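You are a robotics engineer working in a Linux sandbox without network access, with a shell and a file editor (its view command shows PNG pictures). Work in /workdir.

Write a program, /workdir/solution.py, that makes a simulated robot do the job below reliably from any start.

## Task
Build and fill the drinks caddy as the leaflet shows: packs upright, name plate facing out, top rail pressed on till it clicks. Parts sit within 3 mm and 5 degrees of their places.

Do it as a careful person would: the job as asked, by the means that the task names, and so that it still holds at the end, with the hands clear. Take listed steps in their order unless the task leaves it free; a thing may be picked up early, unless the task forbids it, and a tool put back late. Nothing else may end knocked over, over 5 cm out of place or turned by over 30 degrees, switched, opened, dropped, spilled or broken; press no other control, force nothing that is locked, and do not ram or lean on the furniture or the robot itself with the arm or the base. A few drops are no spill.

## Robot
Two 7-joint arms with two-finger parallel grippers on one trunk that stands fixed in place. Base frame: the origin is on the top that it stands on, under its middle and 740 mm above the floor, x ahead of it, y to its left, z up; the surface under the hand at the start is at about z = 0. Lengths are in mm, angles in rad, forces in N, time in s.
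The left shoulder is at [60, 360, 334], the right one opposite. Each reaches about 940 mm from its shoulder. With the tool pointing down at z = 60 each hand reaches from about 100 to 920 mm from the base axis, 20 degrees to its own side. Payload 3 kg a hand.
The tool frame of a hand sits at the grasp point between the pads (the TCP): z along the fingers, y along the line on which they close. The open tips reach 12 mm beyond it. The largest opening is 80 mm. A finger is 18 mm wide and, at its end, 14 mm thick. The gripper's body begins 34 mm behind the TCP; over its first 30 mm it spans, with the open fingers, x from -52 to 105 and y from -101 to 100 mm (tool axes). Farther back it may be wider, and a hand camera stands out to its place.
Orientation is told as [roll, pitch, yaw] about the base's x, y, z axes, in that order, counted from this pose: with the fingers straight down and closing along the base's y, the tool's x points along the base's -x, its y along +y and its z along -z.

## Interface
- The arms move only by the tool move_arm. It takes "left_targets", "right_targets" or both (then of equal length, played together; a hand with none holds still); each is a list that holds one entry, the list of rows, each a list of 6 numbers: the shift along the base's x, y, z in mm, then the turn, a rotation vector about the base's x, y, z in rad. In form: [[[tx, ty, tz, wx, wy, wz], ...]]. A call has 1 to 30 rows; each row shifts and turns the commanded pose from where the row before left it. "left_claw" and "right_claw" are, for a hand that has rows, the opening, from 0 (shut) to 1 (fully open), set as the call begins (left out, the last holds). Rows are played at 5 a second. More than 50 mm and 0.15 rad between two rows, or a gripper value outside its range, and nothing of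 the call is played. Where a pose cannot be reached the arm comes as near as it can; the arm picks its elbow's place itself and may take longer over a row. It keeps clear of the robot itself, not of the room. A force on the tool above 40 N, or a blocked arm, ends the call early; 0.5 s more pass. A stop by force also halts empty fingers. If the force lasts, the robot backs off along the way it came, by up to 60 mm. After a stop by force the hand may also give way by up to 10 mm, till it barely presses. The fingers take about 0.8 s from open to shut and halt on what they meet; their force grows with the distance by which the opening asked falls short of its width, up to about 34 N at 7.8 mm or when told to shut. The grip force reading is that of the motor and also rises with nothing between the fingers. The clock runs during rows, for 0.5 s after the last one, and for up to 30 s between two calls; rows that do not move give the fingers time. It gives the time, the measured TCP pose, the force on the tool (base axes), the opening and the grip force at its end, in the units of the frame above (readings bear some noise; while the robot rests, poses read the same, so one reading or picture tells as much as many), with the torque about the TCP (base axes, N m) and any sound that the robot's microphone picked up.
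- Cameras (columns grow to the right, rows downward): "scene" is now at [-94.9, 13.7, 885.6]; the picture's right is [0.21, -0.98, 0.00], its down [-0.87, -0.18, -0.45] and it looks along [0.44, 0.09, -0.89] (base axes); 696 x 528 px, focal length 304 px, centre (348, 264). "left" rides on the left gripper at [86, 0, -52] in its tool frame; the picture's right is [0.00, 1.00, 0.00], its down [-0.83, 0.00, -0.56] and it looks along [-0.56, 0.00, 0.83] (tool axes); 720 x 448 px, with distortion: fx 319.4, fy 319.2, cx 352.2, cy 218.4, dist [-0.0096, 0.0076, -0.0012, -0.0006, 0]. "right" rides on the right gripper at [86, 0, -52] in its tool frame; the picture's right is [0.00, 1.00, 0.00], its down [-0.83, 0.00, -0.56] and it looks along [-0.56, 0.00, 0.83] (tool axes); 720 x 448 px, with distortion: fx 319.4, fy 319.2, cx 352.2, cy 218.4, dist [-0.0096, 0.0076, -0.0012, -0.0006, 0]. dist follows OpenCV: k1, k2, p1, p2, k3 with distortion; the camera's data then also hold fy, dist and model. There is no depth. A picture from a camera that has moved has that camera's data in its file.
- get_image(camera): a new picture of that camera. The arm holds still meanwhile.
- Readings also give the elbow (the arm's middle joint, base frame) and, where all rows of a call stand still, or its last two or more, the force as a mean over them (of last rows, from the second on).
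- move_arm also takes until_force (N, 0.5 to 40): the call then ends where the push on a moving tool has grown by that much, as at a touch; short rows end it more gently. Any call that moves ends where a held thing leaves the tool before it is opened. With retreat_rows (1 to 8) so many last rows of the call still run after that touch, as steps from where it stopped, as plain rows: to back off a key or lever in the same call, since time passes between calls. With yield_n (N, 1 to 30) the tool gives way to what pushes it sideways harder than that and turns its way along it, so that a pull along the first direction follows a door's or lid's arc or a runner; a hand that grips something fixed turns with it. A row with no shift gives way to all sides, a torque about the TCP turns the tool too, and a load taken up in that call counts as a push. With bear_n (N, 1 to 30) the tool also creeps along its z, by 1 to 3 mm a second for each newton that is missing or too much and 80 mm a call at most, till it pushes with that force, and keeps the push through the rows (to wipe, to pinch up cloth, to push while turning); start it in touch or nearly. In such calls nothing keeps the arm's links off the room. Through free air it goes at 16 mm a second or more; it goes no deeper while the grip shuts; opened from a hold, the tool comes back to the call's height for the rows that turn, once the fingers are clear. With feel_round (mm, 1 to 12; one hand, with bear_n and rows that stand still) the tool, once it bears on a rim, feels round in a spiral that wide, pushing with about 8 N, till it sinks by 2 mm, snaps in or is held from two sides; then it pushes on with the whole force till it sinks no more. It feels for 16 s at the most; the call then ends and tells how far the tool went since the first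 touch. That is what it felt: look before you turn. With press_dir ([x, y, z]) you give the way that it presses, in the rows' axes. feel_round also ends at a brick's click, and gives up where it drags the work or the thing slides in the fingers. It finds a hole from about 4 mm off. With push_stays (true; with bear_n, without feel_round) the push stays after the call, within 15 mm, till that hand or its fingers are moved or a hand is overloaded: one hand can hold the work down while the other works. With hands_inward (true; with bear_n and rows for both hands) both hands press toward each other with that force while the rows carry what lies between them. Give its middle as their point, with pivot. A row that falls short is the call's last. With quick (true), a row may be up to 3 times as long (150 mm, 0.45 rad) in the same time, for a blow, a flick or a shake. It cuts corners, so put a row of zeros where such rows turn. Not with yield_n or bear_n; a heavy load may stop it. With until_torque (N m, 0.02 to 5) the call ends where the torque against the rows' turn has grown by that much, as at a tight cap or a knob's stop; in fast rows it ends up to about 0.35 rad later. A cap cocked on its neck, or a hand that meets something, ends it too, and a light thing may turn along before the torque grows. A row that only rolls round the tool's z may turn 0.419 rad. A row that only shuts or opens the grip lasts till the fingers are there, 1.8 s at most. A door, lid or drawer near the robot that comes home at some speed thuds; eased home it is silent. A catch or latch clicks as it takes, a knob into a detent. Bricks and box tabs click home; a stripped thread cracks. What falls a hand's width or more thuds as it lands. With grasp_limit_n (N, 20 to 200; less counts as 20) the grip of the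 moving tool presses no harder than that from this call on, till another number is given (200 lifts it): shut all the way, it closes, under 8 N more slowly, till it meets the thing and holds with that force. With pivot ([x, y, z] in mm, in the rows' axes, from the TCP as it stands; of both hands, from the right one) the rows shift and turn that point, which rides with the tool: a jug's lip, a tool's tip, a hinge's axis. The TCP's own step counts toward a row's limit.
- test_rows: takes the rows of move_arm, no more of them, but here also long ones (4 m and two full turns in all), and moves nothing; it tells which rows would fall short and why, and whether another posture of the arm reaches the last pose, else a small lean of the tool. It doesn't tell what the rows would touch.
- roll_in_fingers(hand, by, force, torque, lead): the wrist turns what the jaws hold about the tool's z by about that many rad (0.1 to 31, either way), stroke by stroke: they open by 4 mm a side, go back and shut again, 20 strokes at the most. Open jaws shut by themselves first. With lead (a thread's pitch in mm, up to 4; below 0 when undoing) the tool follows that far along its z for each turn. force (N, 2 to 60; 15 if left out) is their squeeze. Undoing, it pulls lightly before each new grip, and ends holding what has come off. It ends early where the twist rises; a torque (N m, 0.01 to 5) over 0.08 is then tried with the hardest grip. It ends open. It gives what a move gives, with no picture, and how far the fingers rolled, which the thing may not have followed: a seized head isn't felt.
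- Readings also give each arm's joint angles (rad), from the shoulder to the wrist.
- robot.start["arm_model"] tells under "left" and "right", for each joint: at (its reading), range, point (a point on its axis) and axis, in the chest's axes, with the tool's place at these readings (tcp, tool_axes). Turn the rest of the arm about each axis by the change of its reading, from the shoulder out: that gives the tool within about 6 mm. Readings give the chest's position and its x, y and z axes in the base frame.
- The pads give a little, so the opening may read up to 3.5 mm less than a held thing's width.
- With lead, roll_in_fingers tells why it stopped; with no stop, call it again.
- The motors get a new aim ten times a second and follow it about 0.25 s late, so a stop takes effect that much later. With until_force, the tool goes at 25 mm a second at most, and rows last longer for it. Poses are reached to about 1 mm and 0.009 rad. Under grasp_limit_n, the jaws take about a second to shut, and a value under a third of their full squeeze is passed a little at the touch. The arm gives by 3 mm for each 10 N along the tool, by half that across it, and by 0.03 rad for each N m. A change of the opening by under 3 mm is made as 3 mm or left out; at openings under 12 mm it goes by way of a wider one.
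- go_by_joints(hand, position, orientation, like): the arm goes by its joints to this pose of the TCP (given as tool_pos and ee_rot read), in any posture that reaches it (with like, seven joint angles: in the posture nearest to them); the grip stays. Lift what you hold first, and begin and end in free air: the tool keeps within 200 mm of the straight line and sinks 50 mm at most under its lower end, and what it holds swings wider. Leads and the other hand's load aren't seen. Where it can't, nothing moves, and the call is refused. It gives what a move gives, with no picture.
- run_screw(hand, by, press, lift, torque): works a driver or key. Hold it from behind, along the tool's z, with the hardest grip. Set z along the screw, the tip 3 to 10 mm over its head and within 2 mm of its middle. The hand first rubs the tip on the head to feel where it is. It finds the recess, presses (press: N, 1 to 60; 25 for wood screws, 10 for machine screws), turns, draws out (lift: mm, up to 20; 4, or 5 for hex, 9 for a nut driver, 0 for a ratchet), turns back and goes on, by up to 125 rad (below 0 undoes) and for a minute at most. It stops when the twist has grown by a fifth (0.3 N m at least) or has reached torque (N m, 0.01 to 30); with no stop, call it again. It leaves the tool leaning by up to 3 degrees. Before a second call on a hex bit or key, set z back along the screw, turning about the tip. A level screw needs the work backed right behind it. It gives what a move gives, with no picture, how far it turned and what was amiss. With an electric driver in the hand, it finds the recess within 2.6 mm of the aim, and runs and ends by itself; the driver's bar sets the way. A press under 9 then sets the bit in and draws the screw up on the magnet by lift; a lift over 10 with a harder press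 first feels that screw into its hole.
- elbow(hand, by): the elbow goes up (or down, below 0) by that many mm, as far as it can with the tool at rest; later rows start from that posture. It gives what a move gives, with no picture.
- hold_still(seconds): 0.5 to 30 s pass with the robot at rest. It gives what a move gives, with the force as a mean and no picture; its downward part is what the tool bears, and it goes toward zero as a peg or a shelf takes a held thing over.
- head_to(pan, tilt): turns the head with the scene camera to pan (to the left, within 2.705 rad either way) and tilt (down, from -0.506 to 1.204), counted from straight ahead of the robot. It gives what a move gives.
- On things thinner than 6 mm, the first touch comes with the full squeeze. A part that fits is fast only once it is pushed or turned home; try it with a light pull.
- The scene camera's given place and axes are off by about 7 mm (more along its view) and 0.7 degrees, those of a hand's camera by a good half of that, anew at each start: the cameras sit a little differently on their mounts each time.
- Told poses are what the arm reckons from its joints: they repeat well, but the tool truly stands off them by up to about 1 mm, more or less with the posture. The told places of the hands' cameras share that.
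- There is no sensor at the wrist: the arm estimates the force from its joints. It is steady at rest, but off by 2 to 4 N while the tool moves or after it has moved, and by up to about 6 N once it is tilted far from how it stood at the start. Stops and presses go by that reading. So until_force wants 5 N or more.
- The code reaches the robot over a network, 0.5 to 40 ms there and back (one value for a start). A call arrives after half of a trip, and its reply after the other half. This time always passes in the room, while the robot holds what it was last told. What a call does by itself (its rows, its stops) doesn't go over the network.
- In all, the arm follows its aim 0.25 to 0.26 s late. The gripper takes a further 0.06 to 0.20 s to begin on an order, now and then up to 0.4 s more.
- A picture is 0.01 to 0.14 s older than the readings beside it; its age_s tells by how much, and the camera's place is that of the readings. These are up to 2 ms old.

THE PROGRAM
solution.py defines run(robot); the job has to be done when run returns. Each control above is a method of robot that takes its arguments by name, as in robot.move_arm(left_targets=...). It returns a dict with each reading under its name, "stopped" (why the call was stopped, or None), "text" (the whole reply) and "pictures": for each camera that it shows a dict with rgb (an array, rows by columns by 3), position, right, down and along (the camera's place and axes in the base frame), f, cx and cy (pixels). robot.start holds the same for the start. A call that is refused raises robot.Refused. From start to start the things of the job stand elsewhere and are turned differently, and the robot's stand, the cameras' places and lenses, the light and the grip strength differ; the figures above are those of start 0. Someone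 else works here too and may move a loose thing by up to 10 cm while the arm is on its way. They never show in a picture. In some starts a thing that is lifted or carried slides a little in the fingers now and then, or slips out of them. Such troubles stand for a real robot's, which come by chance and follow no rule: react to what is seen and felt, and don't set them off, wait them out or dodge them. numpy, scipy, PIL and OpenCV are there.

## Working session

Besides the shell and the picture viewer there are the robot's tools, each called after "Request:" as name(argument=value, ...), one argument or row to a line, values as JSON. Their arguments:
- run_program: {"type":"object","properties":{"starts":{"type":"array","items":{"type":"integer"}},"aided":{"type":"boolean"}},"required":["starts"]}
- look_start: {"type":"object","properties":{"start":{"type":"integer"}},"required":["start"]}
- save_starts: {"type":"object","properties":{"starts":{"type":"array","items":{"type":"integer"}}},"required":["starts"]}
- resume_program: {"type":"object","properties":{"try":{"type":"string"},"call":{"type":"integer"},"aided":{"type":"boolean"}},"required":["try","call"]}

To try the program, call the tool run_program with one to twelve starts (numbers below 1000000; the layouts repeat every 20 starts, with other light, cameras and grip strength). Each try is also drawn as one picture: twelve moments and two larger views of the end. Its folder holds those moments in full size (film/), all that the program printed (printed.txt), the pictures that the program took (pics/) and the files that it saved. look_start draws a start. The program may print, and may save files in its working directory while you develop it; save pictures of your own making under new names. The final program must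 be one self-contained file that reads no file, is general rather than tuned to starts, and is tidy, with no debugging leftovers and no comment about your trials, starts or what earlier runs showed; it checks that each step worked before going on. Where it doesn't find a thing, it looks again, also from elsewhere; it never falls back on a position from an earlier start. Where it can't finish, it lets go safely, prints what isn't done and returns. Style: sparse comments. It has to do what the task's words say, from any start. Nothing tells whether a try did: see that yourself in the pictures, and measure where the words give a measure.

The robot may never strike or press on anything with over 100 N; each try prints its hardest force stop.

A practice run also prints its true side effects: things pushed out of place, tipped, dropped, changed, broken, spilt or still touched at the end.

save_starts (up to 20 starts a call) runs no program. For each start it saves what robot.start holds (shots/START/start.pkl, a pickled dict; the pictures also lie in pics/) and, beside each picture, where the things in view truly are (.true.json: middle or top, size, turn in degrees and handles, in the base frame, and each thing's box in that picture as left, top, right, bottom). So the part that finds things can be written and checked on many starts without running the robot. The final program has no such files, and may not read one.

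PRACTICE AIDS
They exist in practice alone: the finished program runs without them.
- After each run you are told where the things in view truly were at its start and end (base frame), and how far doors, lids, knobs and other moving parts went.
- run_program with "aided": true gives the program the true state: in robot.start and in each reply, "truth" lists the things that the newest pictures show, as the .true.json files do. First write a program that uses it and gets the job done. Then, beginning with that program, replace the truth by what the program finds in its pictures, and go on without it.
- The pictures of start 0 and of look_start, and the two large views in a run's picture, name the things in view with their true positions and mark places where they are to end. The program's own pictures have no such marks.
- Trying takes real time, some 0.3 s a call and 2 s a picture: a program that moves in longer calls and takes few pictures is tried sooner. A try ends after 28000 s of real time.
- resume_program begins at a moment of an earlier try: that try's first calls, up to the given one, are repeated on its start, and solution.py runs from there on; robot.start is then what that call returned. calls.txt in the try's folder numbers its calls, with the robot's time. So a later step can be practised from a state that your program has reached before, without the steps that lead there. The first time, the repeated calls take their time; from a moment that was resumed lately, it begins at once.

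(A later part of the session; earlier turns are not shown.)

Request:
run_program(
  starts=[200,201,202,203,204,205,206,207,208,209],
)

```text
start 200: the program ran to its end; ended at 932 s after 433 calls; force stops 0; side effects: none; picture: runs/033_start200/film.png
truly, at the start (base frame, mm): caddy base middle [294.0, 171.0, 9.0], turned -90.0 degrees; long side middle [228.0, 467.0, 37.0], turned -87.0 degrees; long side middle [293.0, 470.0, 37.0], turned -87.0 degrees; thick middle wall middle [363.0, 474.0, 44.0], turned -87.0 degrees; dark divider middle [226.0, -55.0, 33.0], turned 0.0 degrees; dark divider middle [226.0, -195.0, 33.0], turned 0.0 degrees; dark divider middle [272.0, -55.0, 33.0], turned 0.0 degrees; dark divider middle [272.0, -195.0, 33.0], turned 0.0 degrees; dark divider middle [318.0, -55.0, 33.0], turned 0.0 degrees; name plate middle [318.0, -195.0, 27.0], turned -90.0 degrees; orange drink pack middle [377.0, -160.0, 51.0], turned -152.0 degrees; cocoa drink pack middle [447.0, 41.0, 41.0], turned -169.0 degrees; lemon drink pack middle [529.0, -315.0, 23.0], turned 56.0 degrees; mint drink pack middle [364.0, -71.0, 51.0], turned -89.0 degrees; berry drink pack middle [402.0, -327.0, 23.0], turned 105.0 degrees; coffee drink pack middle [463.0, -125.0, 51.0], turned 5.0 degrees
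truly, at the end (base frame, mm): caddy base middle [294.0, 172.0, 9.0], turned -90.0 degrees; long side middle [253.0, 173.0, 37.0], turned 90.0 degrees; long side middle [335.0, 172.0, 37.0], turned 89.0 degrees; thick middle wall middle [294.0, 172.0, 44.0], turned 90.0 degrees; dark divider middle [294.0, 116.0, 41.0], turned -90.0 degrees; dark divider middle [294.0, 172.0, 41.0], turned -91.0 degrees; dark divider middle [294.0, 228.0, 41.0], turned -90.0 degrees; dark divider middle [293.0, 60.0, 41.0], turned -90.0 degrees; dark divider middle [295.0, 284.0, 41.0], turned -91.0 degrees; name plate middle [233.0, 172.0, 27.0], turned -90.0 degrees; orange drink pack middle [271.0, 256.0, 59.0], turned -90.0 degrees; cocoa drink pack middle [272.0, 201.0, 59.0], turned 90.0 degrees; lemon drink pack middle [272.0, 145.0, 59.0], turned -90.0 degrees; mint drink pack middle [270.0, 88.0, 59.0], turned -90.0 degrees; berry drink pack middle [318.0, 256.0, 59.0], turned 89.0 degrees; coffee drink pack middle [318.0, 200.0, 59.0], turned -90.0 degrees

start 201: the program ran to its end; ended at 949 s after 444 calls; force stops 0; side effects: none; picture: runs/033_start201/film.png
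truly, at the start (base frame, mm): caddy base middle [289.0, 185.0, 9.0], turned -89.0 degrees; long side middle [232.0, 502.0, 37.0], turned -89.0 degrees; long side middle [297.0, 503.0, 37.0], turned -89.0 degrees; thick middle wall middle [367.0, 504.0, 44.0], turned -89.0 degrees; dark divider middle [226.0, -55.0, 33.0], turned 0.0 degrees; dark divider middle [226.0, -195.0, 33.0], turned 0.0 degrees; dark divider middle [272.0, -55.0, 33.0], turned 0.0 degrees; dark divider middle [272.0, -195.0, 33.0], turned 0.0 degrees; dark divider middle [318.0, -55.0, 33.0], turned 0.0 degrees; name plate middle [318.0, -195.0, 27.0], turned -90.0 degrees; orange drink pack middle [543.0, -135.0, 23.0], turned 103.0 degrees; cocoa drink pack middle [369.0, -151.0, 51.0], turned -178.0 degrees; lemon drink pack middle [537.0, -243.0, 23.0], turned -2.0 degrees; mint drink pack middle [437.0, -169.0, 51.0], turned -173.0 degrees; berry drink pack middle [364.0, -221.0, 51.0], turned -13.0 degrees; coffee drink pack middle [409.0, 53.0, 41.0], turned -148.0 degrees
truly, at the end (base frame, mm): caddy base middle [289.0, 186.0, 9.0], turned -89.0 degrees; long side middle [331.0, 187.0, 37.0], turned 91.0 degrees; long side middle [249.0, 186.0, 37.0], turned 91.0 degrees; thick middle wall middle [289.0, 186.0, 44.0], turned 90.0 degrees; dark divider middle [289.0, 187.0, 41.0], turned -90.0 degrees; dark divider middle [289.0, 243.0, 41.0], turned -90.0 degrees; dark divider middle [290.0, 75.0, 41.0], turned -90.0 degrees; dark divider middle [290.0, 131.0, 41.0], turned -90.0 degrees; dark divider middle [289.0, 299.0, 41.0], turned -89.0 degrees; name plate middle [228.0, 185.0, 27.0], turned -90.0 degrees; orange drink pack middle [265.0, 271.0, 59.0], turned 91.0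 degrees; cocoa drink pack middle [266.0, 215.0, 59.0], turned 91.0 degrees; lemon drink pack middle [267.0, 158.0, 59.0], turned 91.0 degrees; mint drink pack middle [267.0, 102.0, 59.0], turned 91.0 degrees; berry drink pack middle [311.0, 272.0, 59.0], turned -89.0 degrees; coffee drink pack middle [313.0, 216.0, 59.0], turned 91.0 degrees

start 202: the program ran to its end; ended at 2645 s after 1103 calls; force stops 0; side effects: none; picture: runs/033_start202/film.png
truly, at the start (base frame, mm): caddy base middle [246.0, 75.0, 9.0], turned -6.0 degrees; long side middle [231.0, 393.0, 37.0], turned -87.0 degrees; long side middle [296.0, 396.0, 37.0], turned -87.0 degrees; thick middle wall middle [366.0, 400.0, 44.0], turned -87.0 degrees; dark divider middle [224.0, -155.0, 33.0], turned 0.0 degrees; dark divider middle [225.0, -295.0, 33.0], turned 0.0 degrees; dark divider middle [270.0, -154.0, 33.0], turned 0.0 degrees; dark divider middle [271.0, -294.0, 33.0], turned 0.0 degrees; dark divider middle [316.0, -154.0, 33.0], turned 0.0 degrees; name plate middle [317.0, -294.0, 27.0], turned -90.0 degrees; orange drink pack middle [412.0, -51.0, 41.0], turned -4.0 degrees; cocoa drink pack middle [379.0, -260.0, 51.0], turned -90.0 degrees; lemon drink pack middle [445.0, -331.0, 51.0], turned -90.0 degrees; mint drink pack middle [378.0, -116.0, 51.0], turned -90.0 degrees; berry drink pack middle [379.0, -332.0, 51.0], turned -90.0 degrees; coffee drink pack middle [445.0, -259.0, 51.0], turned -90.0 degrees
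truly, at the end (base frame, mm): caddy base middle [243.0, 74.0, 9.0], turned -6.0 degrees; long side middle [239.0, 39.0, 43.0], turned 173.0 degrees; long side middle [248.0, 120.0, 37.0], turned 174.0 degrees; thick middle wall middle [243.0, 74.0, 44.0], turned 174.0 degrees; dark divider middle [300.0, 79.0, 60.0], turned -6.0 degrees; dark divider middle [615.0, -401.0, 23.0], turned -90.0 degrees; dark divider middle [270.0, -154.0, 33.0], turned 0.0 degrees; dark divider middle [271.0, -294.0, 33.0], turned 0.0 degrees; dark divider middle [316.0, -154.0, 33.0], turned 0.0 degrees; name plate middle [237.0, 13.0, 27.0], turned -6.0 degrees; orange drink pack middle [412.0, -51.0, 41.0], turned -4.0 degrees; cocoa drink pack middle [379.0, -260.0, 51.0], turned -90.0 degrees; lemon drink pack middle [445.0, -331.0, 51.0], turned -90.0 degrees; mint drink pack middle [378.0, -116.0, 51.0], turned -90.0 degrees; berry drink pack middle [568.0, -251.0, 41.0], turned 180.0 degrees; coffee drink pack middle [445.0, -259.0, 51.0], turned -90.0 degrees
Trying again: it slipped out of the fingers
Trying again: it may have slid in the fingers
Trying again: it is not clear to see between the fingers
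Trying again: it stopped 50 mm above its place
Trying again: it stopped 50 mm above its place
Trying again: it stopped 50 mm above its place
Trying again: it stopped 50 mm above its place
Trying again: it stopped 50 mm above its place
Trying again: it stopped 51 mm above its place
Trying again: the divider would not go in
Trying again: it stopped 49 mm above its place
The long side still leans.
Trying again: the caddy is not as it was
The long side still leans.
The long side still leans.
Trying again: the caddy is not as it was
The long side still leans.
The long side still leans.
Trying again: the caddy is not as it was
The long side still leans.
The long side still leans.
Trying again: the caddy is not as it was
 "solution.py", line 2501, in _
    v = o(s); v.pic = D.pics; D.last = v
  File "solution.py", line 1142, in look
    return View(self.call("get_image", camera=self.side)["pictures"][self.side], self)
                ~~~~~~~~~^^^^^^^^^^^^^^^^^^^^^^^^^^^^^^^
  File "solution.py", line 990, in call
    reply = getattr(self.robot, control)(**arguments)
  File "solution.py", line 2443, in g
    if time.time() - D.t0 > D.limit: D.limit = 1e9; raise RuntimeError('real time limit')
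                                                    ^^^^^^^^^^^^^^^^^^^^^^^^^^^^^^^^^^^^^
RuntimeError: real time limit

start 203: the program ran to its end; ended at 927 s after 438 calls; force stops 0; side effects: none; picture: runs/033_start203/film.png
truly, at the start (base frame, mm): caddy base middle [293.0, 180.0, 9.0], turned -90.0 degrees; long side middle [224.0, 488.0, 37.0], turned -85.0 degrees; long side middle [289.0, 494.0, 37.0], turned -85.0 degrees; thick middle wall middle [359.0, 501.0, 44.0], turned -85.0 degrees; dark divider middle [226.0, -55.0, 33.0], turned 0.0 degrees; dark divider middle [226.0, -195.0, 33.0], turned 0.0 degrees; dark divider middle [272.0, -55.0, 33.0], turned 0.0 degrees; dark divider middle [272.0, -195.0, 33.0], turned 0.0 degrees; dark divider middle [318.0, -55.0, 33.0], turned 0.0 degrees; name plate middle [318.0, -195.0, 27.0], turned -90.0 degrees; orange drink pack middle [411.0, 51.0, 41.0], turned -58.0 degrees; cocoa drink pack middle [380.0, -161.0, 51.0], turned -90.0 degrees; lemon drink pack middle [450.0, -324.0, 13.0], turned 175.0 degrees; mint drink pack middle [366.0, -33.0, 51.0], turned 162.0 degrees; berry drink pack middle [380.0, -233.0, 51.0], turned -90.0 degrees; coffee drink pack middle [432.0, -152.0, 51.0], turned -70.0 degrees
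truly, at the end (base frame, mm): caddy base middle [293.0, 181.0, 9.0], turned -90.0 degrees; long side middle [334.0, 182.0, 37.0], turned 90.0 degrees; long side middle [252.0, 182.0, 37.0], turned 90.0 degrees; thick middle wall middle [292.0, 181.0, 44.0], turned 90.0 degrees; dark divider middle [293.0, 126.0, 41.0], turned -90.0 degrees; dark divider middle [293.0, 182.0, 41.0], turned -90.0 degrees; dark divider middle [293.0, 238.0, 41.0], turned 90.0 degrees; dark divider middle [293.0, 70.0, 41.0], turned -90.0 degrees; dark divider middle [293.0, 294.0, 41.0], turned 90.0 degrees; name plate middle [231.0, 181.0, 27.0], turned -90.0 degrees; orange drink pack middle [270.0, 267.0, 59.0], turned -90.0 degrees; cocoa drink pack middle [269.0, 209.0, 59.0], turned 90.0 degrees; lemon drink pack middle [270.0, 153.0, 59.0], turned -90.0 degrees; mint drink pack middle [270.0, 98.0, 59.0], turned 90.0 degrees; berry drink pack middle [316.0, 266.0, 59.0], turned 90.0 degrees; coffee drink pack middle [316.0, 211.0, 59.0], turned -88.0 degrees

start 204: the program ran to its end; ended at 1071 s after 486 calls; force stops 0; side effects: none; picture: runs/033_start204/film.png
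truly, at the start (base frame, mm): caddy base middle [329.0, 180.0, 9.0], turned 130.0 degrees; long side middle [238.0, 485.0, 37.0], turned -90.0 degrees; long side middle [303.0, 485.0, 37.0], turned -90.0 degrees; thick middle wall middle [373.0, 485.0, 44.0], turned -90.0 degrees; dark divider middle [226.0, -55.0, 33.0], turned 0.0 degrees; dark divider middle [226.0, -195.0, 33.0], turned 0.0 degrees; dark divider middle [272.0, -55.0, 33.0], turned 0.0 degrees; dark divider middle [272.0, -195.0, 33.0], turned 0.0 degrees; dark divider middle [318.0, -55.0, 33.0], turned 0.0 degrees; name plate middle [318.0, -195.0, 27.0], turned -90.0 degrees; orange drink pack middle [461.0, -77.0, 51.0], turned 174.0 degrees; cocoa drink pack middle [365.0, -158.0, 51.0], turned 149.0 degrees; lemon drink pack middle [437.0, -237.0, 51.0], turned -135.0 degrees; mint drink pack middle [380.0, -17.0, 51.0], turned -90.0 degrees; berry drink pack middle [380.0, -233.0, 51.0], turned -90.0 degrees; coffee drink pack middle [427.0, -146.0, 51.0], turned 2.0 degrees
truly, at the end (base frame, mm): caddy base middle [328.0, 181.0, 9.0], turned 130.0 degrees; long side middle [297.0, 155.0, 37.0], turned 130.0 degrees; long side middle [360.0, 208.0, 37.0], turned 130.0 degrees; thick middle wall middle [329.0, 181.0, 44.0], turned 130.0 degrees; dark divider middle [365.0, 139.0, 41.0], turned -50.0 degrees; dark divider middle [329.0, 182.0, 41.0], turned -50.0 degrees; dark divider middle [400.0, 95.0, 41.0], turned 130.0 degrees; dark divider middle [293.0, 225.0, 41.0], turned -50.0 degrees; dark divider middle [257.0, 267.0, 41.0], turned 130.0 degrees; name plate middle [375.0, 221.0, 27.0], turned 130.0 degrees; orange drink pack middle [401.0, 132.0, 59.0], turned -50.0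 degrees; cocoa drink pack middle [365.0, 175.0, 59.0], turned 130.0 degrees; lemon drink pack middle [329.0, 218.0, 59.0], turned -50.0 degrees; mint drink pack middle [292.0, 260.0, 59.0], turned -50.0 degrees; berry drink pack middle [365.0, 102.0, 59.0], turned -50.0 degrees; coffee drink pack middle [329.0, 145.0, 59.0], turned 130.0 degrees

start 205: the program ran to its end; ended at 1197 s after 554 calls; force stops 0; side effects: none; picture: runs/033_start205/film.png
truly, at the start (base frame, mm): caddy base middle [232.0, 89.0, 9.0], turned -157.0 degrees; long side middle [228.0, 383.0, 37.0], turned -86.0 degrees; long side middle [292.0, 387.0, 37.0], turned -86.0 degrees; thick middle wall middle [362.0, 392.0, 44.0], turned -86.0 degrees; dark divider middle [225.0, -158.0, 33.0], turned -3.0 degrees; dark divider middle [217.0, -298.0, 33.0], turned -3.0 degrees; dark divider middle [271.0, -161.0, 33.0], turned -3.0 degrees; dark divider middle [263.0, -300.0, 33.0], turned -3.0 degrees; dark divider middle [317.0, -163.0, 33.0], turned -3.0 degrees; name plate middle [309.0, -303.0, 27.0], turned -93.0 degrees; orange drink pack middle [529.0, -169.0, 15.0], turned 113.0 degrees; cocoa drink pack middle [365.0, -304.0, 51.0], turned -80.0 degrees; lemon drink pack middle [519.0, -387.0, 13.0], turned 75.0 degrees; mint drink pack middle [365.0, -128.0, 51.0], turned -117.0 degrees; berry drink pack middle [354.0, -369.0, 51.0], turned 5.0 degrees; coffee drink pack middle [417.0, -169.0, 51.0], turned 88.0 degrees
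truly, at the end (base frame, mm): caddy base middle [231.0, 88.0, 9.0], turned -157.0 degrees; long side middle [214.0, 126.0, 37.0], turned -157.0 degrees; long side middle [246.0, 50.0, 37.0], turned -157.0 degrees; thick middle wall middle [230.0, 89.0, 44.0], turned -157.0 degrees; dark divider middle [282.0, 110.0, 41.0], turned -157.0 degrees; dark divider middle [179.0, 67.0, 41.0], turned -157.0 degrees; dark divider middle [231.0, 88.0, 41.0], turned -157.0 degrees; dark divider middle [334.0, 132.0, 41.0], turned -157.0 degrees; dark divider middle [127.0, 45.0, 41.0], turned -157.0 degrees; name plate middle [206.0, 144.0, 27.0], turned -158.0 degrees; orange drink pack middle [298.0, 141.0, 59.0], turned -156.0 degrees; cocoa drink pack middle [248.0, 121.0, 59.0], turned -157.0 degrees; lemon drink pack middle [195.0, 98.0, 59.0], turned 22.0 degrees; mint drink pack middle [143.0, 78.0, 59.0], turned 23.0 degrees; berry drink pack middle [317.0, 100.0, 59.0], turned 22.0 degrees; coffee drink pack middle [264.0, 77.0, 59.0], turned -157.0 degrees
Looking again: a divider is missing

start 206: the program ran to its end; ended at 1172 s after 543 calls; force stops 0; side effects: none; picture: runs/033_start206/film.png
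truly, at the start (base frame, mm): caddy base middle [243.0, 84.0, 9.0], turned 155.0 degrees; long side middle [229.0, 412.0, 37.0], turned -90.0 degrees; long side middle [294.0, 412.0, 37.0], turned -90.0 degrees; thick middle wall middle [364.0, 412.0, 44.0], turned -90.0 degrees; dark divider middle [226.0, -155.0, 33.0], turned 0.0 degrees; dark divider middle [226.0, -295.0, 33.0], turned 0.0 degrees; dark divider middle [272.0, -155.0, 33.0], turned 0.0 degrees; dark divider middle [272.0, -295.0, 33.0], turned 0.0 degrees; dark divider middle [318.0, -155.0, 33.0], turned 0.0 degrees; name plate middle [318.0, -295.0, 27.0], turned -90.0 degrees; orange drink pack middle [443.0, -46.0, 41.0], turned -7.0 degrees; cocoa drink pack middle [363.0, -261.0, 51.0], turned 18.0 degrees; lemon drink pack middle [524.0, -319.0, 13.0], turned -85.0 degrees; mint drink pack middle [469.0, -184.0, 51.0], turned -68.0 degrees; berry drink pack middle [371.0, -325.0, 51.0], turned 76.0 degrees; coffee drink pack middle [446.0, -261.0, 51.0], turned -90.0 degrees
truly, at the end (base frame, mm): caddy base middle [244.0, 84.0, 9.0], turned 155.0 degrees; long side middle [261.0, 121.0, 37.0], turned 155.0 degrees; long side middle [226.0, 47.0, 37.0], turned 155.0 degrees; thick middle wall middle [244.0, 84.0, 44.0], turned 155.0 degrees; dark divider middle [243.0, 84.0, 41.0], turned -25.0 degrees; dark divider middle [345.0, 36.0, 41.0], turned -25.0 degrees; dark divider middle [193.0, 107.0, 41.0], turned 155.0 degrees; dark divider middle [295.0, 60.0, 41.0], turned -25.0 degrees; dark divider middle [142.0, 131.0, 41.0], turned -25.0 degrees; name plate middle [270.0, 140.0, 27.0], turned 155.0 degrees; orange drink pack middle [330.0, 70.0, 59.0], turned 155.0 degrees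; cocoa drink pack middle [278.0, 94.0, 59.0], turned 155.0 degrees; lemon drink pack middle [228.0, 117.0, 59.0], turned -24.0 degrees; mint drink pack middle [176.0, 140.0, 59.0], turned -25.0 degrees; berry drink pack middle [311.0, 28.0, 59.0], turned -25.0 degrees; coffee drink pack middle [259.0, 52.0, 59.0], turned 156.0 degrees
Trying again: it slipped out of the fingers
Trying again: it slipped out of the fingers
Trying again: it slipped out of the fingers

start 207: the program ran to its end; ended at 1216 s after 543 calls; force stops 0; side effects: none; picture: runs/033_start207/film.png
truly, at the start (base frame, mm): caddy base middle [242.0, 185.0, 9.0], turned -87.0 degrees; long side middle [234.0, 510.0, 37.0], turned -93.0 degrees; long side middle [299.0, 507.0, 37.0], turned -93.0 degrees; thick middle wall middle [369.0, 503.0, 44.0], turned -93.0 degrees; dark divider middle [219.0, -52.0, 33.0], turned 2.0 degrees; dark divider middle [223.0, -192.0, 33.0], turned 2.0 degrees; dark divider middle [265.0, -51.0, 33.0], turned 2.0 degrees; dark divider middle [269.0, -190.0, 33.0], turned 2.0 degrees; dark divider middle [311.0, -49.0, 33.0], turned 2.0 degrees; name plate middle [315.0, -189.0, 27.0], turned -88.0 degrees; orange drink pack middle [452.0, -86.0, 51.0], turned 150.0 degrees; cocoa drink pack middle [376.0, -153.0, 51.0], turned -88.0 degrees; lemon drink pack middle [531.0, -266.0, 13.0], turned 70.0 degrees; mint drink pack middle [351.0, -19.0, 51.0], turned -171.0 degrees; berry drink pack middle [410.0, -318.0, 13.0], turned 179.0 degrees; coffee drink pack middle [529.0, -122.0, 23.0], turned 21.0 degrees
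truly, at the end (base frame, mm): caddy base middle [241.0, 185.0, 9.0], turned -87.0 degrees; long side middle [200.0, 183.0, 37.0], turned 93.0 degrees; long side middle [282.0, 188.0, 37.0], turned 93.0 degrees; thick middle wall middle [241.0, 186.0, 44.0], turned 93.0 degrees; dark divider middle [245.0, 129.0, 41.0], turned -86.0 degrees; dark divider middle [242.0, 185.0, 41.0], turned -87.0 degrees; dark divider middle [238.0, 241.0, 41.0], turned 93.0 degrees; dark divider middle [248.0, 73.0, 41.0], turned 93.0 degrees; dark divider middle [235.0, 297.0, 41.0], turned 93.0 degrees; name plate middle [180.0, 181.0, 27.0], turned -87.0 degrees; orange drink pack middle [213.0, 268.0, 59.0], turned -86.0 degrees; cocoa drink pack middle [217.0, 211.0, 59.0], turned -86.0 degrees; lemon drink pack middle [219.0, 155.0, 59.0], turned 93.0 degrees; mint drink pack middle [223.0, 100.0, 59.0], turned 93.0 degrees; berry drink pack middle [259.0, 272.0, 59.0], turned 93.0 degrees; coffee drink pack middle [263.0, 214.0, 59.0], turned 96.0 degrees
Looking again: a divider is missing
Trying again: it may have slid in the fingers
Trying again: it may have slid in the fingers
Trying again: it may have slid in the fingers
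Trying again: it may have slid in the fingers

start 208: the program ran to its end; ended at 1014 s after 470 calls; force stops 1, the hardest at 45 N; side effects: caddy coffee broken; picture: runs/033_start208/film.png
truly, at the start (base frame, mm): caddy base middle [258.0, 196.0, 9.0], turned 178.0 degrees; long side middle [233.0, 507.0, 37.0], turned -90.0 degrees; long side middle [298.0, 507.0, 37.0], turned -90.0 degrees; thick middle wall middle [368.0, 508.0, 44.0], turned -90.0 degrees; dark divider middle [226.0, -55.0, 33.0], turned 0.0 degrees; dark divider middle [226.0, -195.0, 33.0], turned 0.0 degrees; dark divider middle [272.0, -55.0, 33.0], turned 0.0 degrees; dark divider middle [272.0, -195.0, 33.0], turned 0.0 degrees; dark divider middle [318.0, -55.0, 33.0], turned 0.0 degrees; name plate middle [318.0, -195.0, 27.0], turned -90.0 degrees; orange drink pack middle [457.0, -92.0, 51.0], turned -123.0 degrees; cocoa drink pack middle [396.0, -165.0, 51.0], turned 37.0 degrees; lemon drink pack middle [446.0, -233.0, 51.0], turned -90.0 degrees; mint drink pack middle [420.0, -23.0, 51.0], turned 106.0 degrees; berry drink pack middle [380.0, -233.0, 51.0], turned -90.0 degrees; coffee drink pack middle [544.0, -143.0, 23.0], turned 0.0 degrees
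truly, at the end (base frame, mm): caddy base middle [257.0, 196.0, 9.0], turned 178.0 degrees; long side middle [255.0, 154.0, 37.0], turned 178.0 degrees; long side middle [258.0, 236.0, 37.0], turned 178.0 degrees; thick middle wall middle [257.0, 195.0, 44.0], turned 178.0 degrees; dark divider middle [313.0, 193.0, 41.0], turned -2.0 degrees; dark divider middle [369.0, 191.0, 41.0], turned -2.0 degrees; dark divider middle [201.0, 196.0, 41.0], turned 178.0 degrees; dark divider middle [257.0, 195.0, 41.0], turned 178.0 degrees; dark divider middle [145.0, 198.0, 41.0], turned -2.0 degrees; name plate middle [258.0, 257.0, 27.0], turned 178.0 degrees; orange drink pack middle [342.0, 216.0, 59.0], turned -2.0 degrees; cocoa drink pack middle [286.0, 217.0, 59.0], turned 178.0 degrees; lemon drink pack middle [230.0, 217.0, 59.0], turned 178.0 degrees; mint drink pack middle [174.0, 221.0, 59.0], turned 179.0 degrees; berry drink pack middle [339.0, 170.0, 59.0], turned 178.0 degrees; coffee drink pack middle [284.0, 174.0, 59.0], turned -2.0 degrees

start 209: the program ran to its end; ended at 1103 s after 490 calls; force stops 0; side effects: none; picture: runs/033_start209/film.png
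truly, at the start (base frame, mm): caddy base middle [322.0, 213.0, 9.0], turned -178.0 degrees; long side middle [224.0, 478.0, 37.0], turned -85.0 degrees; long side middle [288.0, 484.0, 37.0], turned -85.0 degrees; thick middle wall middle [358.0, 491.0, 44.0], turned -85.0 degrees; dark divider middle [226.0, -55.0, 33.0], turned 0.0 degrees; dark divider middle [226.0, -195.0, 33.0], turned 0.0 degrees; dark divider middle [272.0, -55.0, 33.0], turned 0.0 degrees; dark divider middle [272.0, -195.0, 33.0], turned 0.0 degrees; dark divider middle [318.0, -55.0, 33.0], turned 0.0 degrees; name plate middle [318.0, -195.0, 27.0], turned -90.0 degrees; orange drink pack middle [446.0, -89.0, 51.0], turned -90.0 degrees; cocoa drink pack middle [380.0, -161.0, 51.0], turned -90.0 degrees; lemon drink pack middle [533.0, -265.0, 13.0], turned 86.0 degrees; mint drink pack middle [362.0, -15.0, 51.0], turned -171.0 degrees; berry drink pack middle [380.0, -233.0, 51.0], turned -90.0 degrees; coffee drink pack middle [446.0, -161.0, 51.0], turned -90.0 degrees
truly, at the end (base frame, mm): caddy base middle [319.0, 213.0, 9.0], turned -178.0 degrees; long side middle [320.0, 172.0, 37.0], turned -178.0 degrees; long side middle [317.0, 254.0, 37.0], turned -178.0 degrees; thick middle wall middle [319.0, 213.0, 44.0], turned -178.0 degrees; dark divider middle [319.0, 212.0, 41.0], turned 2.0 degrees; dark divider middle [431.0, 216.0, 41.0], turned 2.0 degrees; dark divider middle [263.0, 210.0, 41.0], turned -178.0 degrees; dark divider middle [375.0, 214.0, 41.0], turned 2.0 degrees; dark divider middle [207.0, 209.0, 41.0], turned 2.0 degrees; name plate middle [317.0, 274.0, 27.0], turned -178.0 degrees; orange drink pack middle [401.0, 239.0, 59.0], turned -177.0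 degrees; cocoa drink pack middle [345.0, 237.0, 59.0], turned -178.0 degrees; lemon drink pack middle [291.0, 234.0, 59.0], turned 3.0 degrees; mint drink pack middle [235.0, 232.0, 59.0], turned -178.0 degrees; berry drink pack middle [402.0, 194.0, 59.0], turned -177.0 degrees; coffee drink pack middle [347.0, 192.0, 59.0], turned -178.0 degrees
Trying again: it may have slid in the fingers
```

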